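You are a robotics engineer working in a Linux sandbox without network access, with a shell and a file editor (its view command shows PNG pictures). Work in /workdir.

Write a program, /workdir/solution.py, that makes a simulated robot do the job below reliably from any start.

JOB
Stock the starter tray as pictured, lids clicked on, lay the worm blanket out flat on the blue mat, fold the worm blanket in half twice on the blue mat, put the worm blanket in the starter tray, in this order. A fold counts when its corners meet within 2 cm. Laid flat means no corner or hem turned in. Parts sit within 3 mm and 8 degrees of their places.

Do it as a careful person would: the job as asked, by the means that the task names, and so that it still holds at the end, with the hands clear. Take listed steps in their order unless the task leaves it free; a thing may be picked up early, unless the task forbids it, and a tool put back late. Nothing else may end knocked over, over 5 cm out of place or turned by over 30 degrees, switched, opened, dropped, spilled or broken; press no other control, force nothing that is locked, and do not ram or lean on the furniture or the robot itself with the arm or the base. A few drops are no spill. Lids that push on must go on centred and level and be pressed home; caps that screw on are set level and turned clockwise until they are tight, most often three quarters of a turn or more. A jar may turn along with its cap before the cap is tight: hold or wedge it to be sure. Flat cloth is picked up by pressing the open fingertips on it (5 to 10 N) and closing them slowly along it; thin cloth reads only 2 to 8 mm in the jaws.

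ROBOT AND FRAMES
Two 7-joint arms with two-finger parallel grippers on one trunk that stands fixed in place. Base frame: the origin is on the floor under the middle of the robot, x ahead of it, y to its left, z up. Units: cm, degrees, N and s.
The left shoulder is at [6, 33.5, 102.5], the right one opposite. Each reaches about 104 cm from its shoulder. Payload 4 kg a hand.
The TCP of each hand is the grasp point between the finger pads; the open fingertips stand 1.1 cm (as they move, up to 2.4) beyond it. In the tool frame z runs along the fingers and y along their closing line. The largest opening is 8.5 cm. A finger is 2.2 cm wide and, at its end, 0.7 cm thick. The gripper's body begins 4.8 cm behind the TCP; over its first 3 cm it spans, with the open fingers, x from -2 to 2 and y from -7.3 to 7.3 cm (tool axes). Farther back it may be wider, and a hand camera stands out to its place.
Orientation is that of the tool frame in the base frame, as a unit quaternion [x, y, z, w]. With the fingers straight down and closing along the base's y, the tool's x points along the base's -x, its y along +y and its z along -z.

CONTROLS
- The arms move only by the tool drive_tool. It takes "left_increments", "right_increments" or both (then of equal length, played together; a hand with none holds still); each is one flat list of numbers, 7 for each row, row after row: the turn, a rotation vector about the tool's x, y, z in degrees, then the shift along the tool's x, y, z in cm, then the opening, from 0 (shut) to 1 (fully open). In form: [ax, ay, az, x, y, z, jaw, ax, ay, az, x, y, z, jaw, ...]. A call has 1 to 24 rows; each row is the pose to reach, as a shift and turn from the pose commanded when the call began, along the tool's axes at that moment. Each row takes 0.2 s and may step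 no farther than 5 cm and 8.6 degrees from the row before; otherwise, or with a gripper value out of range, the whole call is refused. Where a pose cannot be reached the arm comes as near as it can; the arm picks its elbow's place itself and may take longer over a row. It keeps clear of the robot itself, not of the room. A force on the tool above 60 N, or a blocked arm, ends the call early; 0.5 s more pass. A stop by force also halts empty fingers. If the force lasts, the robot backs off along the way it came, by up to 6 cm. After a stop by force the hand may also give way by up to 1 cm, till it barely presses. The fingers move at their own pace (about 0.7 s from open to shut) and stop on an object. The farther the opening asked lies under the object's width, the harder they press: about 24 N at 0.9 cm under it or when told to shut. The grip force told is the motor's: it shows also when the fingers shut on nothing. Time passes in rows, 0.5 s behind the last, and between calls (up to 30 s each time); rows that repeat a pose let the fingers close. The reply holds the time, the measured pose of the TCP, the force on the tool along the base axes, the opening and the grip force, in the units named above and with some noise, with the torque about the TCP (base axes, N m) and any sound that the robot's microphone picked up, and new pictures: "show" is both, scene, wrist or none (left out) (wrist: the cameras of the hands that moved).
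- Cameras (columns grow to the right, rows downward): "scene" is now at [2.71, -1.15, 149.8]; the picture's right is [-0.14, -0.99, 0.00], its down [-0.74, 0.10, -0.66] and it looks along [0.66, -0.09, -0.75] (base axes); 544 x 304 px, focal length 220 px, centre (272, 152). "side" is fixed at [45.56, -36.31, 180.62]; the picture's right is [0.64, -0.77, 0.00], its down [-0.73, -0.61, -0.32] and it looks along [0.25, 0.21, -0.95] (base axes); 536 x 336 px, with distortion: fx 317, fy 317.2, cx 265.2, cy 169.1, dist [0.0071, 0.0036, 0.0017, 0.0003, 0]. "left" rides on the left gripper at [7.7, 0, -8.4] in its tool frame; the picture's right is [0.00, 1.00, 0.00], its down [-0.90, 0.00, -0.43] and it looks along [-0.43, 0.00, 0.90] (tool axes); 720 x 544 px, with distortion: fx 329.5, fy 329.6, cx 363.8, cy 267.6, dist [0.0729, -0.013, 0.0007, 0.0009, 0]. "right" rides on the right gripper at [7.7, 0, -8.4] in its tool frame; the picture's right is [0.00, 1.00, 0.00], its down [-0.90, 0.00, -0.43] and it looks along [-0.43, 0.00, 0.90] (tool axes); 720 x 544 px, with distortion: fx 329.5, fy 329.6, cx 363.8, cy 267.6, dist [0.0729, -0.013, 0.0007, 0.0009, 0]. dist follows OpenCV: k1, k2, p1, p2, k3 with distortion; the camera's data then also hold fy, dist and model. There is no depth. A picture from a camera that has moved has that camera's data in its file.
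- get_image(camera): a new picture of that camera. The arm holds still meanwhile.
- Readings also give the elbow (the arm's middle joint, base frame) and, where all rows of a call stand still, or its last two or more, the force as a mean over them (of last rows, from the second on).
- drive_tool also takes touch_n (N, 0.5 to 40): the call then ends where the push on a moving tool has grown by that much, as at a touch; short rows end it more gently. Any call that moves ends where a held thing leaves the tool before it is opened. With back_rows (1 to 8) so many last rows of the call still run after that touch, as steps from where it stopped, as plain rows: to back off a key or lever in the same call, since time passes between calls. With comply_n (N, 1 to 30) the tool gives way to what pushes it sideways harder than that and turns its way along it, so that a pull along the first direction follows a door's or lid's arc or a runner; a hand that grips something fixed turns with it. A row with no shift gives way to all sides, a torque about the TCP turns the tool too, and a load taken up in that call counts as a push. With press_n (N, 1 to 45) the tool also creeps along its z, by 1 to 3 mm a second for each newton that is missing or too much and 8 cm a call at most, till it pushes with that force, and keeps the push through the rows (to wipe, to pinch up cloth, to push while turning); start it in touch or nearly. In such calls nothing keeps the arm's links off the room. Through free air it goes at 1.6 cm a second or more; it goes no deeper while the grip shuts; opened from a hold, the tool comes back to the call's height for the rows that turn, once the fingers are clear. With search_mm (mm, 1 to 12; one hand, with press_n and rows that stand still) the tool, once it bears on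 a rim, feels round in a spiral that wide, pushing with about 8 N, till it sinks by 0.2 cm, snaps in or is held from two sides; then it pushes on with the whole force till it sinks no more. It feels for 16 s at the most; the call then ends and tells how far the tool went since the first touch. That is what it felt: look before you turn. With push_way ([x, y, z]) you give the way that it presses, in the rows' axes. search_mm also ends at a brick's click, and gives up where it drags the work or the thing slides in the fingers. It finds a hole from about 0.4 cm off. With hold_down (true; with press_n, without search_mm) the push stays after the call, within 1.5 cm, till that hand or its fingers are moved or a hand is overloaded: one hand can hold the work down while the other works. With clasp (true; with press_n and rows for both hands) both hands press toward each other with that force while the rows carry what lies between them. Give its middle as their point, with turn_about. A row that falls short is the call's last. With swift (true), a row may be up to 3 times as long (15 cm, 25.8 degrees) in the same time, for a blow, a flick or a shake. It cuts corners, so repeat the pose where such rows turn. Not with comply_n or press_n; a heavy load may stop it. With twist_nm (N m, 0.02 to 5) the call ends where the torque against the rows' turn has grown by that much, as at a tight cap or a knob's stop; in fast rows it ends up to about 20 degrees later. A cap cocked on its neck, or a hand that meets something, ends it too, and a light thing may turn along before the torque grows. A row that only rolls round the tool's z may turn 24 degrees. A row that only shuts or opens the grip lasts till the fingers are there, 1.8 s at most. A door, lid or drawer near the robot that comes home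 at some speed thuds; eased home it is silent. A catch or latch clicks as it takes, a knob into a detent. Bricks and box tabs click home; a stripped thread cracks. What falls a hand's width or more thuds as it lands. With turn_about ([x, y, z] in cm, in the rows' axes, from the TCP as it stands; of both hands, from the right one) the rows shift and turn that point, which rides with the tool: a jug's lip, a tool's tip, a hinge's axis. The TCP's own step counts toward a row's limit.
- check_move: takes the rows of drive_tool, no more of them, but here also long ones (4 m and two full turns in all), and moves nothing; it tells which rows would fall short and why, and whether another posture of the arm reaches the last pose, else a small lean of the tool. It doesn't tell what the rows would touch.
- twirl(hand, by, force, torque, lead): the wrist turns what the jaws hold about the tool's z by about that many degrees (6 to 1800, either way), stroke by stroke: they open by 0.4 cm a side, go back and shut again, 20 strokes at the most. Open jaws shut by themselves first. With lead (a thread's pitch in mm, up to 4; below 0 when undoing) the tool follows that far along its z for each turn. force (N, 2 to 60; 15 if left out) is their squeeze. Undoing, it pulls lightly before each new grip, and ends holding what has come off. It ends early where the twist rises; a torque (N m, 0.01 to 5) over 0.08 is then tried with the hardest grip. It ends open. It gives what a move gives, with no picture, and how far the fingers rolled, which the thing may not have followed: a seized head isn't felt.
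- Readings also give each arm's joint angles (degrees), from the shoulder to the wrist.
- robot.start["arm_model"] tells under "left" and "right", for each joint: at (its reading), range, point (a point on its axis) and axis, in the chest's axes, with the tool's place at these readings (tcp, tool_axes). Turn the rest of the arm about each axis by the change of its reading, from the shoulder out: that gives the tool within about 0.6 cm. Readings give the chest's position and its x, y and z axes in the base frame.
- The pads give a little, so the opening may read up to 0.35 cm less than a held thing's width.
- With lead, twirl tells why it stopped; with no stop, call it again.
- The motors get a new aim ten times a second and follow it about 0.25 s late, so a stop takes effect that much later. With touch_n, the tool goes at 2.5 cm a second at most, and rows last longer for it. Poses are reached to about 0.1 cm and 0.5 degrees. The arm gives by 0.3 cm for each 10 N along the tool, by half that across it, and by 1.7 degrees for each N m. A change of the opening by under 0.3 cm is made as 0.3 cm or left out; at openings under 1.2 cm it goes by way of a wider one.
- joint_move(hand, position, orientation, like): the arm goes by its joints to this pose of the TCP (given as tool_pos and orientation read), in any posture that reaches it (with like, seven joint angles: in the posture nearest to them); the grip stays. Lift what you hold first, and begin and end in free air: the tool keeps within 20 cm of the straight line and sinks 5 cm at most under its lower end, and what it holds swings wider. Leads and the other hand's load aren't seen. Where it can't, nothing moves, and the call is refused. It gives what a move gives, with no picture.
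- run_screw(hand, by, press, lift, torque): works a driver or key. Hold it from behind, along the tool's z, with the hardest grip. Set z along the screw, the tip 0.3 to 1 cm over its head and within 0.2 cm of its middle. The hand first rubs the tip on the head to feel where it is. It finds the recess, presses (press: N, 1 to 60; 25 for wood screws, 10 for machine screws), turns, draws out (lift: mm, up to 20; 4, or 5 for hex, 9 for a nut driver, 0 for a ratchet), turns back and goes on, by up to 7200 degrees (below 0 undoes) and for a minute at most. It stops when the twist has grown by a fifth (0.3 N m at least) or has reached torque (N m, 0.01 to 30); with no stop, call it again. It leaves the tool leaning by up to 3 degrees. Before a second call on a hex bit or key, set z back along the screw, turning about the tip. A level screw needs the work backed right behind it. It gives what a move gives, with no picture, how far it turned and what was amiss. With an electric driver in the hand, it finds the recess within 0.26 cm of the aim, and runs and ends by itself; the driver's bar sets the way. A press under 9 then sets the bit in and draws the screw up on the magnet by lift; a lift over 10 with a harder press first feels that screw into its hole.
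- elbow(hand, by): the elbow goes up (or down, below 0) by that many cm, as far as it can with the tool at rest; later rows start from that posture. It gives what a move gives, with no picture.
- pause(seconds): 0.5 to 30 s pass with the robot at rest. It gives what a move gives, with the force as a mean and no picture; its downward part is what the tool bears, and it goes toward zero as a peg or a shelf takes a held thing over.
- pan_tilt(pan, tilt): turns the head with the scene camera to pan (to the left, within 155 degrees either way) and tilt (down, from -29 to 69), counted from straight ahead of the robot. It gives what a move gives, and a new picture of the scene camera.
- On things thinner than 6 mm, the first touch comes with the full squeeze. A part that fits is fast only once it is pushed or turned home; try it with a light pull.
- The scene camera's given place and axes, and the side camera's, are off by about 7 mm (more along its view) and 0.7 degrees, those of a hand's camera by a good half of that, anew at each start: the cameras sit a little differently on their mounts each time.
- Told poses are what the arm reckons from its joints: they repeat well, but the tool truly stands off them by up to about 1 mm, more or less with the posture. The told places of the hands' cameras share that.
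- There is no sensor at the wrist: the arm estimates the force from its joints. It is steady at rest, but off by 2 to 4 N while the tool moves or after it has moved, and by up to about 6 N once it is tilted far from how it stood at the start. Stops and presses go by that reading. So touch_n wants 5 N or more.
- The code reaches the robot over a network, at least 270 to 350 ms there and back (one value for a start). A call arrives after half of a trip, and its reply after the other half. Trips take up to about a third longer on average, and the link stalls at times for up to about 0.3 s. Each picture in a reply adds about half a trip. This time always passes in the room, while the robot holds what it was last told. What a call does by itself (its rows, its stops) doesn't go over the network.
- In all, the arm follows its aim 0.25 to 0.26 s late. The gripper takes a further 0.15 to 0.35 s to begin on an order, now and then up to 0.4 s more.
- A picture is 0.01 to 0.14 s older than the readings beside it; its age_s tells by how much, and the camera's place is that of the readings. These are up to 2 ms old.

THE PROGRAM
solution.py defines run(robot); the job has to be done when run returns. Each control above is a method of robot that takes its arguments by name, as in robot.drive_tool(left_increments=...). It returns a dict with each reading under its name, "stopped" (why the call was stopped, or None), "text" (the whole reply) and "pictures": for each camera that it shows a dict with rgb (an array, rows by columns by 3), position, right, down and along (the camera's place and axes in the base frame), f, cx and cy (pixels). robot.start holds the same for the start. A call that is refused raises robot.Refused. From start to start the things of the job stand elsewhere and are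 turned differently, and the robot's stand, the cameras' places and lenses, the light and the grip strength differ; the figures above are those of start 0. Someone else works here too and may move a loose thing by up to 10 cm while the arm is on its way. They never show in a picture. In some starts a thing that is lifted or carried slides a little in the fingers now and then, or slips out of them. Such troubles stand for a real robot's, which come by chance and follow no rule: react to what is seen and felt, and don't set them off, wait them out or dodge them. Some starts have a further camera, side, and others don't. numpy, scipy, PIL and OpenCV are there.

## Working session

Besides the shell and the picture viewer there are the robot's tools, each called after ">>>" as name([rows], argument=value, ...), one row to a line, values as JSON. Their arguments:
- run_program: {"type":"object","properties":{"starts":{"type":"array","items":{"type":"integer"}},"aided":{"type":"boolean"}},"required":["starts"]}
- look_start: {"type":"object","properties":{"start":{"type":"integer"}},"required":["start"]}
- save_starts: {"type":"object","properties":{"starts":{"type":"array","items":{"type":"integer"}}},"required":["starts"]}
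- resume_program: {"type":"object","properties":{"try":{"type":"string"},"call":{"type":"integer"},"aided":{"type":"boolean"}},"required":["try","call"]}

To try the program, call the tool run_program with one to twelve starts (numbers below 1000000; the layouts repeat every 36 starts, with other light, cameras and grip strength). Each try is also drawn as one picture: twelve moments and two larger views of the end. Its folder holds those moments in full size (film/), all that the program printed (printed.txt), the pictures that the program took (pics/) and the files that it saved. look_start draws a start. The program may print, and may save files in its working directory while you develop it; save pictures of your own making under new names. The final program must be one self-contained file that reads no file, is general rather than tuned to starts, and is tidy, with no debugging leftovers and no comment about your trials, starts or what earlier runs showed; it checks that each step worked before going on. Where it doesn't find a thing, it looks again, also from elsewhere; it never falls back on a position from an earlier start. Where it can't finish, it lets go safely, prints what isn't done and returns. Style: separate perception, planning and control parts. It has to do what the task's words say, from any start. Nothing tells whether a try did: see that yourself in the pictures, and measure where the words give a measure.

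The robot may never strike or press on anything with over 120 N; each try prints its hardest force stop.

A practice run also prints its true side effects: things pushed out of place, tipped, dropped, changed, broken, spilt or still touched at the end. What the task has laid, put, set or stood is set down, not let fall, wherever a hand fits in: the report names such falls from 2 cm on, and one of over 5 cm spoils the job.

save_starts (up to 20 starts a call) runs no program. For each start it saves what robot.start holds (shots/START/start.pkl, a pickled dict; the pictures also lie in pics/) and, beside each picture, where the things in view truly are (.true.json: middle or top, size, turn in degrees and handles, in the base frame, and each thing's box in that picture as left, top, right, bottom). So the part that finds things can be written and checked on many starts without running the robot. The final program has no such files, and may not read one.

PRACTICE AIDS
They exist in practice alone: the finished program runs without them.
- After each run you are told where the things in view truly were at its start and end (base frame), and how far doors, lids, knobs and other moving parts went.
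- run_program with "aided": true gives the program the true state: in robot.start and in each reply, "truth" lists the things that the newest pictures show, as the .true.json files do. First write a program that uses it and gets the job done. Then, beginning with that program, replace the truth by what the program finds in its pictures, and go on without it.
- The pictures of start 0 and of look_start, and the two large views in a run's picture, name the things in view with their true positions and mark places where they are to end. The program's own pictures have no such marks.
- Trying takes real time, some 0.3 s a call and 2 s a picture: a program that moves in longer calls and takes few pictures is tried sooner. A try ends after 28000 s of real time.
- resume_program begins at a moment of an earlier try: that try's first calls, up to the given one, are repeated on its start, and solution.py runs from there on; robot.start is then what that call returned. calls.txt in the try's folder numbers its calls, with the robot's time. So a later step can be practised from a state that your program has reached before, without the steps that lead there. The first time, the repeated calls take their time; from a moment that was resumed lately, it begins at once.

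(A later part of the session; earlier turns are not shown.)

```bash
cd /workdir && cat exp/f0.py exp/f2b.py dev/trace.py dev/build.sh
```

```text
# fold experiments, resumed from a flat state
def restore(robot):
    a=begin(robot); st=Stocker(a); st.table=74.08; st.rings={c:np.array([x,-42.8,74.43]) for c,x in zip(KIT,(85.7,80.6,75.5,70.4))}; st.filled={c:1 for c in KIT}
    a.mount={'left':np.array([0.55,-0.06,0.51,0.13,-0.52,-0.25]),'right':np.array([0.17,0.04,0.47,-0.02,0.09,0.31])}
    f=X(a,st); f.mat=Mat(np.array([71.53,9.46]),np.array([17.94,21.42]),0.11,74.28); return a,st,f
def named(o):
    c=o.frame(); m=np.mean([q.place for q in c],axis=0)
    return {(int(np.sign(q.place[0]-m[0])),int(np.sign(q.place[1]-m[1]))):q for q in c}
def feat(o,tag=''):
    C=named(o); log('FEAT',tag,'cover %.2f'%o.cover,{k:np.round(q.place,1).tolist() for k,q in C.items()},'flaw',[round(float(q.flaw),1) for q in C.values()])
def tp(hand,toe,yaw,pitch,jaw):
    axes=toe_axes(hand,toe,yaw,pitch)[0]; return toe-axes@[TOE[0],0,tip_length(jaw)],axes,jaw
class X(Folder):
    def pics(s,hands=HANDS):
        for h in hands: s.arms.look(h,True)
    def see(s,tag):
        s.arms.rest('right'); o=s.survey(); note(s.arms,tag); feat(o,tag); return named(o)
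    def grab(s,corners,spec,force=6,shift=1.0):
        """spec: hand -> (bite, side, yaw, pitch, opening)"""
        arms,z=s.arms,s.mat.z; along=unit(corners['left'].place-corners['right'].place)
        into=square(along)*np.sign(square(along)@corners['left'].inward)
        def pose(h,up):
            bite,side,yaw,pitch,op=spec[h]; return tp(h,xyz(corners[h].place+bite*into-SIDE[h]*side*along,z+up),yaw,pitch,op)
        P={h:[pose(h,14),pose(h,5)] for h in HANDS}; log('CAN',arms.can_move(P)); arms.move(P)
        for h in HANDS:
            tip=find_tip(arms.look(h,True),s.mat,corners[h]); log('tip',h,corners[h].place,tip)
            if tip is not None: corners[h]=replace(corners[h],place=tip)
        arms.move({h:[pose(h,2.5),pose(h,0.6)] for h in HANDS},step=1.5); arms.press_down(HANDS,force,3)
        down=unit(sum(arms.axes(h).T@-UP for h in HANDS))
        s.shift={h:shift*(spec[h][4]/2-0.3)*abs(arms.axes(h)[:2,1]@along) for h in HANDS}
        arms.move({h:[(arms.tcp(h)-xyz(SIDE[h]*s.shift[h]*along,0),None,0)] for h in HANDS},least_rows=8,hold=1,press_n=force,push_way=down.tolist())
        arms.rise(HANDS,0.7,hold=3); note(arms,'pinched'); log('toes',{h:(arms.toe(h),round(arms.yaw(h))) for h in HANDS}); s.pics()
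        s.inset={h:spec[h][1]+s.shift[h] for h in HANDS}
    def over(s,lows,back,ends,height,apex):
        arms,z=s.arms,s.mat.z; along=unit(lows['left'].place-lows['right'].place); s.along=along
        T={h:arms.toe(h) for h in HANDS}; span=dist(T['left'][:2],T['right'][:2]); extra=(dist(lows['left'].place,lows['right'].place)-span-sum(s.inset.values()))/2
        fw=unit(sum(lows[h].place-T[h][:2] for h in HANDS)); fw=square(along)*np.sign(square(along)@fw); s.fw=fw
        G={h:xyz(lows[h].place-back[h]*fw-SIDE[h]*(s.inset[h]+extra)*along,z+height) for h in HANDS}
        L=np.mean([dist(T[h],G[h]) for h in HANDS]); Y={h:(arms.yaw(h),np.degrees(np.arccos(-arms.axes(h)[2,2]))) for h in HANDS}
        def pose(h,t):
            up=min(1.0*t*L,apex,0.7*(1-t)*L); k=ramp(t,0.15,0.8)
            return toe_pose(h,T[h]+t*(G[h]-T[h])+up*UP,Y[h][0]+k*(ends[h][0]-Y[h][0]),round(Y[h][1]+k*(ends[h][1]-Y[h][1])))
        P={h:[pose(h,t) for t in np.linspace(0,1,int(L/2)+1)[1:]] for h in HANDS}
        log('CAN',arms.can_move(P)); arms.move(P,hold=1); note(arms,'over'); log('toes',{h:(arms.toe(h),round(arms.yaw(h))) for h in HANDS},'low',{h:lows[h].place for h in HANDS}); s.pics()
    def free(s,jaw=3.0,out=1.0,on=0.0):
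        arms=s.arms
        arms.move({h:[(arms.tcp(h)+xyz(SIDE[h]*out*s.shift[h]*s.along+on*s.fw,0),None,jaw)] for h in HANDS},least_rows=6,hold=1); note(arms,'opened')
        arms.rise(HANDS,6,step=1.5); note(arms,'released'); s.pics()
    def wipe(s,corners,yaws,depth=2.8,drag=1.2,up=1.4,force=3):
        arms,z=s.arms,s.mat.z; hs=list(corners)
        P={h:[toe_pose(h,xyz(corners[h].place+depth*corners[h].inward,z+u),yaws[h],20,0) for u in (8,3,up)] for h in hs}
        log('CAN',arms.can_move(P)); arms.move(P,step=2.5); arms.press_down(hs,force+1,4); note(arms,'pressed')
        down=unit(sum(arms.axes(h).T@-UP for h in hs))
        arms.move({h:[(arms.tcp(h)-xyz(drag*corners[h].inward,0),None,None)] for h in hs},step=0.4,press_n=force,push_way=down.tolist())
        arms.rise(hs,8,step=2.5); note(arms,'wiped'); s.pics(hs)
    def carry(s):
        arms=s.arms; middle,along,inward=tray_frame(s.stocker.rings); centre=middle+17.3*inward
        held,yaws=s.held_bar(); floor=s.stocker.table+TRAY_FLOOR
        bar=lambda ahead,up:Bar(xyz(centre+ahead*along,floor+up),heading(inward),held.span)
        lifting=[held,replace(held,middle=held.middle+[8,-2,11]),replace(held,middle=held.middle+[9,-6,18]),bar(8,18)]
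        laying=[lifting[-1],bar(8,11),bar(-2,3),bar(-4.5,1.0)]
        log('CAN',arms.can_move(bar_paths(lifting+laying[1:],yaws)))
        arms.move(bar_paths(lifting,yaws),step=3.2,hold=2); note(arms,'hanging'); s.pics(); arms.move(bar_paths(laying,yaws),step=2.4); note(arms,'in tray')
        s.along=inward; s.fw=-along; s.free(3.5,0.5); arms.rise(HANDS,6)
        arms.rest('left'); s.stocker.view_from((70,-27,100),0,15,8.5); note(arms,'END')
class Y(X):
    def nip(s,toes,spec,force=6,edge=None):
        """spec: hand -> (yaw, pitch, opening)"""
        arms,z=s.arms,s.mat.z; along=unit(toes['left']-toes['right'])
        def pose(h,up): return tp(h,xyz(toes[h],z+up),*spec[h])
        P={h:[pose(h,14),pose(h,3)] for h in HANDS}; log('CAN',arms.can_move(P)); arms.move(P)
        if edge is not None:
            v=arms.look('left',True); ts=np.arange(-2.5,2.5,0.02); es=[]
            for o in (-1.2,-0.6,0,0.6,1.2):
                pl=(toes['left']+o*square(along))+ts[:,None,None]*along+np.arange(-.1,.11,.05)[None,:,None]*square(along)
                m=blanket_chart(v,s.mat,pl,z+0.1)[:,2]; es.append(ts[np.argmin(m)])
            log('NOTE edge',es); toes['left']=toes['left']+(np.median(es)-edge)*along
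        arms.move({h:[pose(h,0.6)] for h in HANDS},step=1.2); arms.press_down(HANDS,force,4)
        down=unit(sum(arms.axes(h).T@-UP for h in HANDS))
        arms.move({h:[(arms.tcp(h)+xyz(SIDE[h]*0.15*along,0),None,0)] for h in HANDS},least_rows=8,hold=1,press_n=force,push_way=down.tolist())
        arms.rise(HANDS,0.9,hold=3); note(arms,'pinched'); log('toes',toes,{h:(arms.toe(h),round(arms.yaw(h)),arms.width(h)) for h in HANDS}); s.pics()
    def drape(s,end,back,drop,z,angle=None,height=0.9,via=None,run=5,clear=2.5):
        """end: middle of the bar at last; back: the way the cloth trails"""
        arms=s.arms; held,yaws=s.held_bar(); angle=held.angle if angle is None else angle
        bar=lambda d,up:Bar(xyz(end+d*back,z+up),angle,held.span+0.2)
        top=replace(held,middle=xyz(held.middle,s.mat.z+drop+2.5),span=held.span+0.2)
        lifting=[held,top]+(via or [])+[bar(drop+run,drop+clear)]
        laying=[lifting[-1],bar(drop+run,drop+0.9),bar(drop+run-6,drop-2.2),bar(3,2.2),bar(0,height)]
        log('CAN',arms.can_move(bar_paths(lifting+laying[1:],yaws)))
        arms.move(bar_paths(lifting,yaws),step=2.5,hold=5); note(arms,'hanging'); log('toes',{h:(arms.toe(h),round(arms.yaw(h)),arms.width(h)) for h in HANDS}); s.pics()
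        arms.move(bar_paths(laying,yaws),step=1.8); note(arms,'laid')
        arms.move({h:[(arms.tcp(h)-xyz(1.2*back,0),None,3.6)] for h in HANDS},least_rows=5,hold=1); note(arms,'opened')
        arms.rise(HANDS,10,step=2.5); note(arms,'released'); s.pics()
    def first(s,offset=0):
        C=s.see('start'); P={k:c.place for k,c in C.items()}
        far,near=(P[1,1]+P[1,-1])/2+[0,offset],(P[-1,1]+P[-1,-1])/2+[0,offset]; d=unit(far-near); y=heading(d)
        s.nip({'left':far-2.0*d,'right':near+1.0*d},{'left':(y,28,4.0),'right':(y,5,4.0)})
        s.drape(np.array([68.5,-2.0]),np.array([0,1.0]),16.3,s.mat.z,angle=0)
        return s.see('fold1')
    def pack(s,C,sign):
        a,st=s.arms,s.stocker
        s.grab({'left':C[-1,1],'right':C[-1,-1]},{'left':(0.5,0.5,-45,0,6.2),'right':(0.5,0.5,45,0,6.2)},force=6,shift=0.5)
        middle,along,inward=tray_frame(st.rings)
        s.drape(middle+17.0*inward-7*along,along,12.5,st.table+TRAY_FLOOR,angle=90,height=1.2,run=1.5,clear=4.5,via=[Bar(np.array([70,-6,91.]),90,s.held_bar()[0].span)])
        a.rise(HANDS,4); a.rest('left'); st.view_from((70,-27,100),0,15,8.5); note(a,'END')

# ---------------- DEV TRACE
import builtins,sys,pickle,time as _time
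np.set_printoptions(precision=2,suppress=True,linewidth=220)
_L=open('log.txt','w')
def log(*a): builtins.print(*a,file=_L,flush=True)
print=log
def _who():
    f=sys._getframe(2); o=[]
    while f and len(o)<3:
        n=f.f_code.co_name
        if n not in('_drive','move','go','look','<lambda>','attempt','rise','view_from','press_down','grip','call','<dictcomp>','<listcomp>'): o.append(f'{n}:{f.f_lineno}' if not o else n)
        if n=='run': break
        f=f.f_back
    return '<'.join(o)
def truth(rep,name='worm blanket'):
    for t in rep.get('truth',[]):
        if t['name']==name: return t
class Trace:
    def __init__(s,r): s.r=r; s.start=r.start; s.Refused=r.Refused; s.n=0; s.t0=_time.time(); s.last=r.start; s.arms=None; s.truth=r.start
    def __getattr__(s,name):
        def call(**kw):
            s.n+=1; rep=getattr(s.r,name)(**kw); who=_who()
            if name=='check_move':
                log(f'{s.n} CHECK {who}',rep['text'][:200].replace('\n',' / ')); return rep
            if rep.get('truth'): s.truth=rep
            b=truth(rep); bs=''
            if b and (b['own_corners'],b['lies_open'])!=s.__dict__.get('b'): s.b=(b['own_corners'],b['lies_open']); bs=f" | B {b['own_corners']} open {b['lies_open']} top {b['top_z']}"
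            if name=='get_image':
                log(f'{s.n} PIC {who} {kw["camera"]}'+bs)
                pickle.dump(dict(who=who,cam=kw['camera'],truth=rep.get('truth'),mount=s.arms and s.arms.mount),open('meta%03d.pkl'%s.n,'wb'))
                return rep
            s.last=rep; hs=[h for h in HANDS if h+'_increments' in kw or kw.get('hand')==h]
            o=' '.join(f"{h[0]}{np.array(rep[h+'_tool_pos'])} F{np.round(rep[h+'_wrist_force']).astype(int)} w{rep[h+'_gripper_width']} g{rep[h+'_grip_force']:.0f}" for h in hs)
            opt={k:v for k,v in kw.items() if k in('touch_n','press_n','search_mm','swift')}
            extra=[l for l in rep['text'].split('\n') if not l.startswith(('t:','left_','right_','chest','head','stopped','left joints','right joints'))]
            log(f"{s.n} t{rep['t']:.0f}/{_time.time()-s.t0:.0f} {who} {opt or ''} {o}",('STOP '+rep['stopped'][:110].split(';')[0]) if rep['stopped'] else '',('TEXT '+' / '.join(extra)[:260]) if extra else '',bs)
            if name=='drive_tool' and not rep['stopped'] and 'press_n' not in kw:
                for h in hs:
                    R=Rotation.from_quat(s.prev[h+'_orientation']).as_matrix() if 'prev' in s.__dict__ else None
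                    if R is not None:
                        e=dist(np.array(s.prev[h+'_tool_pos'])+R@kw[h+'_increments'][-4:-1],rep[h+'_tool_pos'])
                        if e>0.7: log('   SHORT',h,round(e,1),rep[h+'_joint angles'])
            s.prev=rep
            return rep
        return call
def which(robot):
    K=[(52.85,12.69),(44.82,10.34),(51.49,17.3),(43.72,14.29),(43.27,15.67),(53.64,8.77),(44.62,11.04),(50.53,20.01),(53.75,8.04),(45.02,9.46),(43.84,13.92),(52.65,13.62)]
    return int(np.argmin(np.linalg.norm(np.array(K)-robot.start['left_tool_pos'][:2],axis=1)))
def note(arms,tag):
    b=truth(arms.robot.truth)
    if not b: return log('TRUE',tag,'none')
    c=np.array(b['own_corners']); e=[dist(c[i],c[j]) for i,j in((0,1),(1,2),(2,3),(3,0),(0,2),(1,3))]
    log('TRUE',tag,b['own_corners'],'open',b['lies_open'],'top',b['top_z'],'dist',np.round(e,1).tolist())
    return c
def begin(robot):
    t=Trace(robot); a=Arms(t); t.arms=a; return a

def run(robot):
    import traceback
    try: main(robot)
    except Exception: log(traceback.format_exc()); builtins.print('CRASH',traceback.format_exc().strip().split('\n')[-1])
#!/bin/bash
# dev build: all source parts except the final run(), the trace, and an experiment
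cd /workdir; cat $(ls src/*.py | grep -v 90_) dev/trace.py "$@" > solution.py; python -c "import ast;ast.parse(open('solution.py').read())"
```

```bash
cd /workdir && cat src/00_head.py src/10_camera.py src/30_cloth.py
```

```text
"""Stock the starter tray, then lay out, fold twice and pack the worm blanket.

Parts of this file: geometry, perception (pictures in, places out), planning (places in,
poses out), control (poses in, robot calls out) and the job's steps.
Units are cm, degrees and N; places are in the robot's base frame.
"""
from dataclasses import dataclass, replace
from itertools import combinations, permutations, product

import cv2
import numpy as np
from scipy.ndimage import map_coordinates
from scipy.optimize import least_squares
from scipy.spatial.transform import Rotation

# ======================================================================== geometry

UP = np.array([0.0, 0.0, 1.0])
HANDS = ("left", "right")
SIDE = {"left": 1, "right": -1}
OTHER = {"left": "right", "right": "left"}


def unit(v):
    v = np.asarray(v, float)
    return v / np.maximum(np.linalg.norm(v, axis=-1, keepdims=True), 1e-9)


def dist(a, b):
    return np.linalg.norm(np.asarray(a, float) - np.asarray(b, float), axis=-1)


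def heading(v):
    return np.degrees(np.arctan2(v[1], v[0]))


def way(angle):
    return np.array([np.cos(np.radians(angle)), np.sin(np.radians(angle))])


def wrap(angle, period=360):
    return (angle + period / 2) % period - period / 2


def square(v):
    """v turned a quarter to the left."""
    return np.array([-v[1], v[0]])


def cross2(a, b):
    return a[..., 0] * b[..., 1] - a[..., 1] * b[..., 0]


def xyz(p, z):
    """The point, or the points, p at height z."""
    p = np.asarray(p, float)
    return np.concatenate([p[..., :2], np.full(p.shape[:-1] + (1,), z, float)], axis=-1)


def turn(axis, angle):
    return Rotation.from_rotvec(np.radians(angle) * unit(axis)).as_matrix()


def ramp(x, low, high):
    """0 at low, 1 at high, linear in between."""
    return np.clip((x - low) / (high - low), 0, 1)


def grid(xs, ys):
    return np.stack(np.meshgrid(xs, ys, indexing="ij"), axis=-1)

# ======================================================================== perception: pictures

# Hue window and least saturation of each paint, in a picture balanced on the white table.
PAINTS = {"red": (-18, 16, 0.40), "yellow": (39, 70, 0.48), "green": (95, 170, 0.25),
          "blue": (195, 235, 0.25), "brown": (5, 36, 0.38)}


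class View:
    """One picture with the camera that took it."""

    def __init__(self, picture, mount=None, cast=None):
        self.raw = np.asarray(picture["rgb"], np.float32)
        self.told_place = np.array(picture["position"], float)
        self.told_axes = np.array([picture[k] for k in ("right", "down", "along")], float).T
        self.focal = np.array([picture["f"], picture.get("fy", picture["f"])])
        self.centre = np.array([picture["cx"], picture["cy"]])
        self.lens = np.array(picture.get("dist", np.zeros(5)), float)
        self.remount(np.zeros(6) if mount is None else mount)
        unclipped = self.raw[self.raw.max(axis=2) < 252]
        least = unclipped.min(axis=1)
        low, high = np.percentile(least, [94, 99])
        white = np.median(unclipped[(least >= low) & (least <= high)], axis=0)
        self.cast = white / white.mean() if cast is None else cast
        self.rgb = cv2.GaussianBlur(self.raw / (self.cast * white.mean()).astype(np.float32), (0, 0), 0.7)
        self.hsv = cv2.cvtColor(self.rgb, cv2.COLOR_RGB2HSV)
        self._paints = {}

    def remount(self, mount):
        """Apply the camera's true seat: a shift (cm) and a turn (degrees) in its own axes."""
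        self.place = self.told_place + self.told_axes @ mount[:3]
        self.axes = self.told_axes @ Rotation.from_rotvec(np.radians(mount[3:])).as_matrix()

    def project(self, points):
        q = (np.asarray(points, float) - self.place) @ self.axes
        depth = np.maximum(q[..., 2], 0.1)
        x, y = q[..., 0] / depth, q[..., 1] / depth
        r = np.minimum(x * x + y * y, 3)
        k1, k2, p1, p2, k3 = self.lens
        gain = 1 + r * (k1 + r * (k2 + r * k3))
        bent = np.stack([x * gain + 2 * p1 * x * y + p2 * (r + 2 * x * x),
                         y * gain + p1 * (r + 2 * y * y) + 2 * p2 * x * y], axis=-1)
        return bent * self.focal + self.centre

    def sample(self, image, uv):
        """The image at the pixel places uv; zero outside the picture."""
        at = [uv[..., 1], uv[..., 0]]
        if image.ndim == 2:
            return map_coordinates(image, at, order=1)
        return np.stack([map_coordinates(image[..., k], at, order=1) for k in range(3)], axis=-1)

    def shows(self, uv, margin=3):
        size = np.array(self.raw.shape[1::-1])
        return ((uv >= margin) & (uv < size - margin)).all(axis=-1)

    def paint(self, name):
        """How much each pixel looks like that paint, from 0 to 1."""
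        if name not in self._paints:
            hue, saturation, value = np.moveaxis(self.hsv, -1, 0)
            if name == "white":
                like = ramp(saturation, 0.36, 0.22)
            else:
                low, high, least = PAINTS[name]
                off = np.abs(wrap(hue - (low + high) / 2)) - (high - low) / 2
                like = ramp(off, 3, -3) * ramp(saturation, least - 0.06, least + 0.06) * ramp(value, 0.06, 0.12)
            self._paints[name] = like.astype(np.float32)
        return self._paints[name]

    def contrast(self, uv, normal, reach=1.2):
        """Colour difference across the pixel places uv, along their normals."""
        a, b = (np.sqrt(self.sample(self.rgb, uv + s * reach * normal) + 0.02) for s in (1, -1))
        return dist(a, b) * self.shows(uv)

    def edges(self, uv, normal, span):
        """The sharpest colour step within span pixels of each place; also its strength."""
        steps = np.arange(-span, span + 0.01, 0.2)
        line = uv[:, None] + normal[:, None] * steps[:, None]
        a, b = (self.sample(self.rgb, line + s * 0.7 * normal[:, None]) for s in (1, -1))
        slope = dist(a, b)
        peak = np.zeros_like(slope, bool)
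        peak[:, 1:-1] = (slope[:, 1:-1] >= slope[:, :-2]) & (slope[:, 1:-1] > slope[:, 2:])
        merit = slope * peak * np.exp(-0.5 * (steps / (0.6 * span)) ** 2)
        best = merit.argmax(axis=1)
        rows = np.arange(len(uv))
        return line[rows, best], (slope * peak)[rows, best] * self.shows(uv, span + 2)

# ======================================================================== perception: mat and blanket

CELL = 0.1                  # of the charts, which show the table from straight above
MAT_THICK = 0.2
LONG, SHORT = 36.3, 26.2    # the blanket's hems


@dataclass
class Mat:
    centre: np.ndarray
    half: np.ndarray        # half its depth and half its width
    angle: float
    z: float

    @property
    def axes(self):
        return np.array([way(self.angle), square(way(self.angle))])

    def at(self, ahead, left):
        return self.centre + np.array([ahead, left]) @ self.axes

    def margin(self, p):
        """How far inside the mat's border p lies."""
        return (self.half - np.abs((p[..., :2] - self.centre) @ self.axes.T)).min(axis=-1)

    def border(self):
        """Points along the straight parts of the border, and the outward ways there."""
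        runs = np.linspace(-0.88, 0.88, 30)
        sides = [(s, t, s, 0) for s in (1, -1) for t in runs] + [(t, s, 0, s) for s in (1, -1) for t in runs]
        sides = np.array(sides)
        return xyz(self.centre + (sides[:, :2] * self.half) @ self.axes, self.z), xyz(sides[:, 2:] @ self.axes, 0)


def chart_places(low, high):
    return grid(np.arange(low[0], high[0], CELL), np.arange(low[1], high[1], CELL))


def patches(mask, places):
    """Outlines of the patches of a chart, the largest first."""
    mask = cv2.morphologyEx(mask.astype(np.uint8), cv2.MORPH_OPEN, np.ones((3, 3)))
    contours = sorted(cv2.findContours(mask, cv2.RETR_EXTERNAL, cv2.CHAIN_APPROX_NONE)[0], key=cv2.contourArea)
    return [places[c[:, 0, 1], c[:, 0, 0]] for c in reversed(contours)]


def area(polygon):
    """Positive for a polygon that runs counterclockwise."""
    return cross2(polygon, np.roll(polygon, -1, axis=0)).sum() / 2


def find_mat(view, z, region):
    places = chart_places(region[::2], region[1::2])
    blue = view.sample(view.paint("blue"), view.project(xyz(places, z))) > 0.5
    large = [patch for patch in patches(blue, places) if abs(area(patch)) > 60]
    if not large:
        return None
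    centre, size, angle = cv2.minAreaRect(np.concatenate(large).astype(np.float32))
    if min(size) < SHORT or max(size) < LONG:
        return None
    size = size if abs(wrap(angle, 180)) <= 45 else size[::-1]
    return Mat(np.array(centre), np.array(size) / 2, wrap(angle, 90), z)


def seat_on_mat(mat, seated, unseated):
    """From the mat's border as a seated camera and another one see it: the exact mat, and the other's seat."""
    def unpack(x):
        for view in unseated:
            view.remount(x[:6])
        return Mat(x[6:8], x[8:10], x[10], mat.z)

    def marks_of(view, points, outward, span):
        uv = view.project(points)
        normals = unit(view.project(points + 0.1 * outward) - uv)
        pixels, strength = view.edges(uv, normals, span)
        inside, outside = (pixels + s * 3 * normals for s in (-1, 1))
        good = ((strength > 0.04) & (view.sample(view.paint("blue"), inside) > 0.5)
                & (view.sample(view.paint("white"), outside) > 0.5) & (view.sample(view.hsv[..., 2], outside) > 0.45))
        return view, good, pixels[good], normals[good]

    def residuals(x):
        points = unpack(x).border()[0]
        return np.concatenate([((view.project(points[good]) - pixels) * normals).sum(axis=-1)
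                               for view, good, pixels, normals in marks] + [2 * x[:6]])

    x = np.r_[np.zeros(6), mat.centre, mat.half, mat.angle]
    for span in (12, 4):
        marks = [marks_of(view, *unpack(x).border(), span) for view in seated + unseated]
        fit = least_squares(residuals, x, loss="soft_l1", f_scale=0.5)
        x = fit.x
    if min(good.sum() for _, good, _, _ in marks) < 25 or np.median(np.abs(fit.fun)) > 0.6:
        return None
    return unpack(x), x[:6]


def blanket_chart(view, mat, places, z):
    """Where the picture shows the blanket's warm colour; the blue mat allows a lower threshold."""
    red, green, blue = np.moveaxis(view.sample(view.rgb, view.project(xyz(places, z))) + 0.01, -1, 0)
    warmth = cv2.GaussianBlur(np.log(red / blue), (0, 0), 0.8)
    return (warmth > np.where(mat.margin(places) > 0.3, 0.14, 0.3)) & (red > 0.98 * green)


def find_blanket(view, mat, tray):
    """The blanket's outline, leaving out the tray, whose corners are given; None if there is none."""
    z = mat.z + 0.25
    places = chart_places(mat.centre - mat.half - (3, 12), mat.centre + mat.half + (3, 8))
    mask = blanket_chart(view, mat, places, z).astype(np.uint8)
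    rim = xyz(tray, mat.z + TRAY_WALL) - view.place
    shade = np.concatenate([tray, (view.place + rim * (z - view.place[2]) / rim[:, 2:])[:, :2]])
    shade = shade + 0.7 * unit(shade - shade.mean(axis=0))
    cv2.fillConvexPoly(mask, cv2.convexHull(np.round((shade - places[0, 0])[:, ::-1] / CELL).astype(np.int32)), 0)
    found = patches(mask, places)
    return Outline(found[0]) if found and abs(area(found[0])) > 60 else None


def find_tip(view, mat, corner, reach=2.2):
    """The outermost point of the blanket near a corner, from close by; None if no corner is there."""
    places = chart_places(corner.place - 4, corner.place + 4)
    found = patches(blanket_chart(view, mat, places, mat.z + 0.3), places)
    if not found:
        return None
    out = (corner.place - found[0]) @ corner.inward - 0.25 * np.abs(cross2(found[0] - corner.place, corner.inward))
    tip = found[0][out > out.max() - 0.2].mean(axis=0) - 0.1 * corner.inward
    return tip if dist(tip, corner.place) < reach else None


@dataclass
class Corner:
    place: np.ndarray
    inward: np.ndarray      # halfway between its two edges
    flaw: float             # 0 for a sharp right angle with straight edges
    index: int              # along the outline


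class Outline:
    """The blanket from above: points running counterclockwise, one CELL apart."""

    def __init__(self, contour):
        ring = cv2.approxPolyDP(contour.astype(np.float32), 0.9 * CELL, True)[:, 0].astype(float)
        ring = ring if area(ring) > 0 else ring[::-1]
        ring = np.concatenate([ring, ring[:1]])
        run = np.r_[0, np.cumsum(dist(ring[1:], ring[:-1]))]
        steps = np.arange(0, run[-1], CELL)
        self.points = np.stack([np.interp(steps, run, ring[:, k]) for k in (0, 1)], axis=-1)
        self.cover = area(self.points) / (LONG * SHORT)
        self.centre = self.points.mean(axis=0)

    def stretch(self, start, stop):
        """The points from one index to another, counterclockwise."""
        count = len(self.points)
        return self.points[np.arange(start, start + (stop - start) % count + 1) % count]

    def corner(self, index):
        place = self.points[index]
        edges, feet, wobble = [], [], 0
        for part in (self.stretch(index + 8, index + 55), self.stretch(index - 55, index - 8)):
            foot = part.mean(axis=0)
            edge = np.linalg.svd(part - foot, full_matrices=False)[2][0]
            edges.append(edge * np.sign(edge @ (foot - place)))
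            feet.append(foot)
            wobble = max(wobble, np.abs(cross2(part - foot, edge)).max())
        inward = unit(square(edges[0]) - square(edges[1]) + edges[0] + edges[1])
        blunt = max(cross2(edges[0], place - feet[0]), 0) + max(cross2(place - feet[1], edges[1]), 0)
        angle = (heading(edges[1]) - heading(edges[0])) % 360
        return Corner(place, inward, abs(angle - 90) / 15 + wobble / 0.25 + blunt / 0.3, index)

    def corners(self):
        """All that sticks out at less than 130 degrees, in order along the outline."""
        back, on = (np.roll(self.points, k, axis=0) - self.points for k in (25, -25))
        angles = np.degrees(np.arctan2(cross2(on, back), (on * back).sum(axis=-1))) % 360
        kept = []
        for index in np.argsort(angles):
            if angles[index] < 130 and all(dist(self.points[index], self.points[k]) > 3 for k in kept):
                kept.append(index)
        return [self.corner(index) for index in sorted(kept)]

    def farthest(self, place):
        return self.corner(dist(self.points, place).argmax())

    def bulge(self, a, b):
        """How far the outline strays from the straight line between two corners."""
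        return np.abs(cross2(self.stretch(a.index, b.index) - a.place, unit(b.place - a.place))).max()

    def frame(self):
        """The four corners of a blanket that lies about square, counterclockwise."""
        angle = cv2.minAreaRect(self.points.astype(np.float32))[2]
        found = [self.corner((self.points @ way(angle + 45 + 90 * k)).argmax()) for k in range(4)]
        return [replace(corner, inward=-way(angle + 45 + 90 * k)) for k, corner in enumerate(found)]
```

```bash
cd /workdir && cat src/40_plan.py src/45_plan_cloth.py src/50_control.py
```

```text
# ======================================================================== planning: the arms

SHOULDER = {"left": np.array([6, 33.5, 102.5]), "right": np.array([6, -33.5, 102.5])}
WRIST_BACK = 31.0       # from the TCP to the middle of the wrist
EASY_REACH = 70.0       # from the shoulder to the middle of the wrist
FULL_OPEN = 8.5
TIP = 2.4               # shut fingertips beyond the TCP
REST = {"left": (52, 32, 104), "right": (52, -22, 104)}
REST_JOINTS = [0, 15, 0, 95, 0, 55, 0]


def hand_axes(yaw, pitch):
    """Tool axes with the fingers down, leaning by pitch toward the heading yaw, the camera on that side."""
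    return Rotation.from_euler("ZYX", [yaw, -pitch, 180], degrees=True).as_matrix()


def tip_length(opening):
    """How far the fingertips stand beyond the TCP."""
    return np.interp(opening, [0, 2, 4, 5, 6, 7, 8.5], [2.4, 2.38, 2.2, 2.03, 1.82, 1.55, 1.1])


def radial(hand, p):
    return heading(np.asarray(p)[:2] - SHOULDER[hand][:2])


def stretch(hand, tcp, axes):
    return dist(tcp - WRIST_BACK * axes[:, 2], SHOULDER[hand])


def least_pitch(hand, tcp, yaw, at_least):
    """The most upright lean at this heading with which the hand reaches tcp easily."""
    for pitch in range(at_least, 61):
        if stretch(hand, tcp, hand_axes(yaw, pitch)) <= EASY_REACH:
            break
    return pitch


# ======================================================================== planning: the kit

@dataclass
class Grip:
    yaw: float
    pitch: float
    offset: np.ndarray      # TCP from the part's foot, for yaw 0
    opening: float

    @property
    def axes(self):
        return hand_axes(self.yaw, self.pitch)

    def tcp(self, foot):
        return foot + turn(UP, self.yaw) @ self.offset


def finger_hull(opening):
    """Points on the outside of the fingers and their linkage, in tool axes."""
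    sections = ((0, 0.7, 1.1), (1.5, 1.1, 1.1), (3, 1.5, 1.3), (4.5, 2.4, 1.4), (6, 3.2, 1.8), (7.5, 3.4, 2.0))
    return np.array([(x, side * y, tip_length(opening) - back)
                     for back, thick, half in sections for x in (-half, 0, half)
                     for y in (opening / 2, opening / 2 + thick) for side in (1, -1)])


def posts(rings, table):
    """The tray's walls as a row of thin posts: (foot, radius, height)."""
    return [(xyz(p, table), 0.2, TRAY_WALL) for a, b in zip(*(np.roll(tray_corners(rings), k, 0) for k in (0, 1)))
            for p in np.linspace(a, b, 30)]


def tray_frame(rings):
    """Middle of the row of rings, the way along the row and the way from it into the big bay."""
    feet = np.array(list(rings.values()))[:, :2]
    middle = feet.mean(axis=0)
    along = np.linalg.svd(feet - middle)[2][0]
    along = along * np.sign(along[0])
    return middle, along, np.array([-along[1], along[0]])


def tray_corners(rings):
    middle, along, inward = tray_frame(rings)
    return np.array([middle + a * along + b * inward for a, b in ((-10.75, -3.2), (10.75, -3.2), (10.75, 29.8), (-10.75, 29.8))])


def seat_height(colour, level):
    """Height of a seated part's foot over its ring's; level 0 is the container, level 1 its lid."""
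    return level * (KIT[colour][0].height - LID_DEPTH)


def plan_grip(shape, foot, ring, obstacles):
    """A grip that keeps clear of the obstacles and still reaches the ring with the part upright."""
    pitch = least_pitch("right", ring + 15 * UP, 0, 15)
    lowest = {JAR: 2.9, BOTTLE: 3.9}.get(shape, 0.3)
    tips = np.array([0.25, 0, lowest + 1.1 * np.sin(np.radians(pitch))])
    offset = tips - tip_length(2 * shape.radius) * hand_axes(0, pitch)[:, 2]
    opening = 2 * shape.radius + 1.4

    def merit(grip):
        hull = grip.tcp(foot) + finger_hull(opening) @ grip.axes.T
        room = min([1.2] + [np.maximum(dist(hull[:, :2], p[:2]) - r, hull[:, 2] - p[2] - h).min() for p, r, h in obstacles])
        too_far = max(stretch("right", grip.tcp(foot) + 8 * UP, grip.axes) - EASY_REACH, 0)
        return room - too_far - 0.003 * abs(grip.yaw - radial("right", foot))

    return max((Grip(yaw, pitch, offset, opening) for yaw in range(-90, 101, 5)), key=merit)


def carry_height(a, b, obstacles):
    """Height at which a foot carried from a to b passes over the obstacles."""
    path = np.linspace(a[:2], b[:2], 40)
    tops = [p[2] + h for p, r, h in obstacles if dist(path, p[:2]).min() < r + 4.0]
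    return max(tops + [a[2], b[2]]) + 1.2


# ======================================================================== planning: the blanket

TOE = np.array([-1.1, 0, TIP])      # the edge of the leaning fingertips that touches first, in tool axes
LEAN = 20                           # of the fingers, wherever the reach allows it


def toe_axes(hand, toe, yaw, pitch=LEAN):
    """The tool axes nearest to yaw and pitch that keep the toe in easy reach, and how far off they are."""
    yaws, pitches = grid(wrap(radial(hand, toe) - yaw) * np.linspace(0, 1, 31), np.arange(0, 66 - pitch)).reshape(-1, 2).T
    angles = np.stack([yaw + yaws, -pitch - pitches, np.full_like(yaws, 180)], axis=-1)
    axes = Rotation.from_euler("ZYX", angles, degrees=True).as_matrix()
    beyond = dist(toe - axes @ (TOE + WRIST_BACK * UP), SHOULDER[hand]) - EASY_REACH
    strain = np.hypot(yaws, pitches) + 50 * np.maximum(beyond, 0) + np.maximum(np.abs(wrap(yaw + yaws - radial(hand, toe))) - 100, 0) * 5
    return axes[strain.argmin()], strain.min()


def toe_pose(hand, toe, yaw, pitch=LEAN, jaw=None):
    axes = toe_axes(hand, toe, yaw, pitch)[0]
    return toe - axes @ TOE, axes, jaw


@dataclass
class Pinch:
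    """The fingers close across a corner, so that it rises between them as a ridge."""
    corner: Corner
    axes: np.ndarray
    depth: float
    opening: float
    strain: float

    @property
    def toe(self):
        return self.corner.place + self.depth * self.corner.inward

    @property
    def yaw(self):
        return heading(self.axes[:, 0])

    def pose(self, z):
        return xyz(self.toe, z) - self.axes @ [TOE[0], 0, tip_length(self.opening)], self.axes, self.opening


def plan_pinch(hand, corner, z, depth=1.5, opening=4.4):
    """The easier of the two ways to take a corner: the fingers leaning into it, or out of it."""
    ways = []
    for sign in (1, -1):
        deep = depth - 0.4 * sign
        axes, strain = toe_axes(hand, xyz(corner.place + deep * corner.inward, z), heading(sign * corner.inward))
        ways.append(Pinch(corner, axes, deep, opening, strain))
    return min(ways, key=lambda pinch: pinch.strain)


def clearance(pinch, z, obstacles):
    """Room between the open fingers and the obstacles."""
    tcp, axes, opening = pinch.pose(z)
    hull = tcp + finger_hull(opening) @ axes.T
    return min(np.maximum(dist(hull[:, :2], p[:2]) - r, hull[:, 2] - p[2] - h).min() for p, r, h in obstacles)


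@dataclass
class Bar:
    """Two toes with a hem between them. The angle is that of the way from the right toe to the left."""
    middle: np.ndarray
    angle: float
    span: float

    @classmethod
    def between(cls, toes):
        across = (toes["left"] - toes["right"])[:2]
        return cls((toes["left"] + toes["right"]) / 2, heading(across), np.linalg.norm(across))

    def toe(self, hand):
        return self.middle + xyz(SIDE[hand] * self.span / 2 * way(self.angle), 0)

    def toward(self, other, share):
        return Bar(self.middle + share * (other.middle - self.middle),
                   self.angle + share * wrap(other.angle - self.angle), self.span + share * (other.span - self.span))


def bar_paths(bars, yaws):
    """Poses that take both toes through the bars; the hands' yaws count from the bar's angle."""
    steps = [a.toward(b, share) for a, b in zip(bars, bars[1:])
             for count in [int(max(dist(a.toe(hand), b.toe(hand)) for hand in HANDS) // 9) + 1]
             for share in np.arange(1, count + 1) / count]
    return {hand: [toe_pose(hand, bar.toe(hand), bar.angle + yaws[hand]) for bar in steps]
            for hand in HANDS}


def plan_spreading(mat, held, hem, body):
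    """Bars that lift a hem till the blanket hangs free, and those that then draw it out over the mat.

    body is 1 if the blanket lies to the left of the way from the right toe to the left one, else -1.
    """
    drop = LONG + SHORT - hem
    angle = mat.angle + (90 if hem == LONG else 0)
    back = body * square(way(angle))
    centre = mat.at(-3.7, -0.5 - (1.0 * body if hem == SHORT else 0))
    span = min(held.span + 1.0, hem - 1.8)
    over = centre + back * (drop / 2 + (3.5 if hem == SHORT else 4.5))
    end = centre - back * (drop / 2 - 1.1)

    def bar(place, height):
        return Bar(xyz(place, mat.z + height), angle, span)

    half_way = replace(held, middle=xyz((held.middle[:2] + centre) / 2, mat.z + 0.6 * drop))
    lifting = [held, half_way, bar(centre, drop + 2), bar(over, drop + 2)]
    laying = [lifting[-1], bar(over, drop - 2), bar(end + 4 * back, 3), bar(end, 0.5)]
    return lifting, laying


@dataclass
class Hem:
    """A hem that the two hands can take by its ends."""
    pinches: dict
    length: float
    body: int
    cost: float


def plan_hems(outline, mat, obstacles):
    """The hems that lie open to view, the most promising first."""
    hems = []
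    for a, b in permutations([corner for corner in outline.corners() if corner.flaw < 6], 2):
        seen = dist(a.place, b.place)
        length = LONG if seen > (LONG + SHORT) / 2 - 1.5 else SHORT
        if not length - 6 < seen < length + 2.5 or outline.bulge(a, b) > 3.5:
            continue
        for left, right, body in ((b, a, 1), (a, b, -1)):
            pinches = {"left": plan_pinch("left", left, mat.z), "right": plan_pinch("right", right, mat.z)}
            turning = abs(wrap(heading(left.place - right.place) - mat.angle - (90 if length == LONG else 0)))
            if abs(wrap(heading(left.place - right.place) - 50)) > 85 or turning > 110:
                continue
            if min(clearance(pinch, mat.z, obstacles) for pinch in pinches.values()) < 0.2:
                continue
            strain = max(pinch.strain for pinch in pinches.values())
            if strain < 45:
                cost = a.flaw + b.flaw + max(length - seen, 0) + outline.bulge(a, b) + strain / 30
                hems.append(Hem(pinches, length, body, cost))
    return sorted(hems, key=lambda hem: hem.cost)


def plan_fold(toes, yaws, goals, turns):
    """Poses that take each toe over an arch to its goal, turning the hand on the way."""
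    reach = np.mean([dist(toes[hand], goals[hand]) for hand in HANDS])
    shares = np.linspace(0, 1, int(reach / 2.5))[1:]
    return {hand: [toe_pose(hand, toes[hand] + t * (goals[hand] - toes[hand]) + (reach / 2 - 1.5) * np.sin(np.pi * t) * UP,
                            yaws[hand] + turns[hand] * ramp(t, 0.2, 0.9)) for t in shares] for hand in HANDS}


def plan_first_pinch(outline, z, obstacles):
    """The hand and its pinch for a heap: what sticks out far and looks most like a corner."""
    farthest = outline.farthest(outline.centre)
    reach = dist(farthest.place, outline.centre)
    options = [(hand, plan_pinch(hand, replace(corner, flaw=corner.flaw + 4), z, 1.6, 5))
               for corner in outline.corners() + [farthest] for hand in HANDS]

    def cost(option):
        pinch = option[1]
        return (min(pinch.corner.flaw, 12) + 12 * (1 - dist(pinch.corner.place, outline.centre) / reach)
                + pinch.strain / 12 + 100 * (clearance(pinch, z, obstacles) < 0.2))

    return min(options, key=cost)


def plan_doubling(mat, held):
    """Bars that lift the blanket by its diagonal, and those that lay it down with the diagonal in front."""
    span = min(held.span + 0.3, 41.3)

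    def bar(ahead, left, height, slack=0):
        return Bar(xyz(mat.at(ahead, left), mat.z + height), mat.angle + 90, span - slack)

    lifting = [held, bar(-9.5, -4.5, 14, 1), bar(4.5, -1.5, 27)]
    return lifting, [lifting[-1], bar(5.5, -1.5, 22), bar(-10.5, -3.5, 5), bar(-15.5, -3.5, 1.5)]


def plan_next_corner(outline, toe):
    """The corner of the doubled blanket that lies a short hem away from the one held at toe."""
    corners = [corner for corner in outline.corners()
               if SHORT - 8 < dist(corner.place, toe) < SHORT + 2 and corner.place[0] > toe[0] + 10]
    return min(corners, key=lambda corner: corner.flaw + 0.3 * abs(dist(corner.place, toe) - SHORT + 1), default=None)
# ======================================================================== control

class Trouble(Exception):
    """A step did not go as planned; it may be tried again."""


class Arms:
    """Straight-line moves and pictures. A pose is (TCP, tool axes, opening in cm); None keeps a value."""

    def __init__(self, robot):
        self.robot = robot
        self.state = robot.start
        self.jaw = {hand: min(FULL_OPEN, self.width(hand)) for hand in HANDS}
        self.mount = {hand: np.zeros(6) for hand in HANDS}
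        self.cast = {}
        self.snaps = 0

    def tcp(self, hand):
        return np.array(self.state[hand + "_tool_pos"], float)

    def axes(self, hand):
        return Rotation.from_quat(self.state[hand + "_orientation"]).as_matrix()

    def toe(self, hand):
        return self.tcp(hand) + self.axes(hand) @ TOE

    def yaw(self, hand):
        return heading(self.axes(hand)[:, 0])

    def width(self, hand):
        return self.state[hand + "_gripper_width"]

    def look(self, hand, close=False):
        """A close look may show nothing white, so it takes the colour cast of the camera's first picture."""
        picture = self.robot.get_image(camera=hand)["pictures"][hand]
        view = View(picture, self.mount[hand], self.cast.get(hand) if close else None)
        self.cast.setdefault(hand, view.cast)
        return view

    def unwind(self, hand):
        """Go to the resting pose by the joints, into the posture that all other moves start from."""
        orientation = Rotation.from_matrix(hand_axes(0, 15)).as_quat()
        self.state = self.robot.joint_move(hand=hand, position=list(REST[hand]), orientation=orientation.tolist(),
                                           like=REST_JOINTS)

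    def rest(self, *hands):
        self.move({hand: [(REST[hand], hand_axes(0, 15), FULL_OPEN)] for hand in hands})

    def go(self, hand, tcp=None, axes=None, jaw=None, **options):
        return self.move({hand: [(tcp, axes, jaw)]}, **options)

    def rise(self, hands, by, **options):
        return self.move({hand: [(self.tcp(hand) + by * UP, None, None)] for hand in hands}, **options)

    def move(self, paths, step=4.5, least_rows=1, hold=0, **options):
        """Take each hand through its poses, all in step. Returns why a guarded move stopped, or None."""
        rows = {hand: [] for hand in paths}
        now = {hand: (self.tcp(hand), self.axes(hand), self.jaw[hand]) for hand in paths}
        for goals in zip(*paths.values()):
            legs = {}
            for hand, goal in zip(paths, goals):
                p0, axes0, jaw0 = now[hand]
                now[hand] = p, axes, jaw = [old if new is None else new for old, new in zip(now[hand], goal)]
                legs[hand] = p0, np.subtract(p, p0), axes0, Rotation.from_matrix(axes0.T @ axes).as_rotvec(), jaw0, jaw - jaw0
            count = int(np.ceil(max([least_rows] + [max(np.linalg.norm(leg[1]) / step, np.degrees(np.linalg.norm(leg[3])) / 7.5)
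                                                    for leg in legs.values()])))
            for hand, (p0, shift, axes0, spin, jaw0, opening) in legs.items():
                rows[hand] += [(p0 + t * shift, axes0 @ Rotation.from_rotvec(t * spin).as_matrix(), jaw0 + t * opening)
                               for t in np.arange(1, count + 1) / count]
        rows = {hand: poses + poses[-1:] * hold for hand, poses in rows.items()}
        total = len(next(iter(rows.values())))
        for chunk in np.array_split(np.arange(total), (total + 23) // 24):
            stopped = self._drive({hand: [poses[i] for i in chunk] for hand, poses in rows.items()}, options)
            if stopped:
                return stopped
        return None

    def can_move(self, paths):
        """Whether the hands would reach all these poses without the arms meeting."""
        rows = {hand: [(p, axes, 0) for p, axes, _ in poses] for hand, poses in paths.items()}
        try:
            return "fall short" not in self.robot.check_move(**self._increments(rows))["text"]
        except self.robot.Refused:
            return False

    def _increments(self, rows):
        return {hand + "_increments": [
            float(v) for p, axes, jaw in poses
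            for v in (*Rotation.from_matrix(self.axes(hand).T @ axes).as_rotvec(degrees=True),
                      *(self.axes(hand).T @ (p - self.tcp(hand))), np.clip(jaw / FULL_OPEN, 0, 1))]
            for hand, poses in rows.items()}

    def _drive(self, rows, options):
        try:
            self.state = self.robot.drive_tool(**self._increments(rows), **options)
        except self.robot.Refused as refusal:
            raise Trouble(f"a move was refused: {refusal}") from refusal
        self.jaw.update({hand: poses[-1][2] for hand, poses in rows.items()})
        self.snaps += "heard: snap" in self.state["text"]
        stopped = self.state["stopped"]
        if stopped and any(word in stopped for word in ("left the tool", "passed its limit", "blocked")):
            raise Trouble(stopped.split(";")[0])
        return stopped

    def grip(self, hands, jaw, **options):
        return self.move({hand: [(None, None, jaw)] for hand in hands}, **options)

    def press_down(self, hands, force, rows, jaw=None, **options):
        """Push straight down with that force, whatever the lean of the hands."""
        down = unit(sum(self.axes(hand).T @ -UP for hand in hands))
        return self.grip(hands, jaw, least_rows=rows, press_n=force, push_way=down.tolist(), **options)
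```

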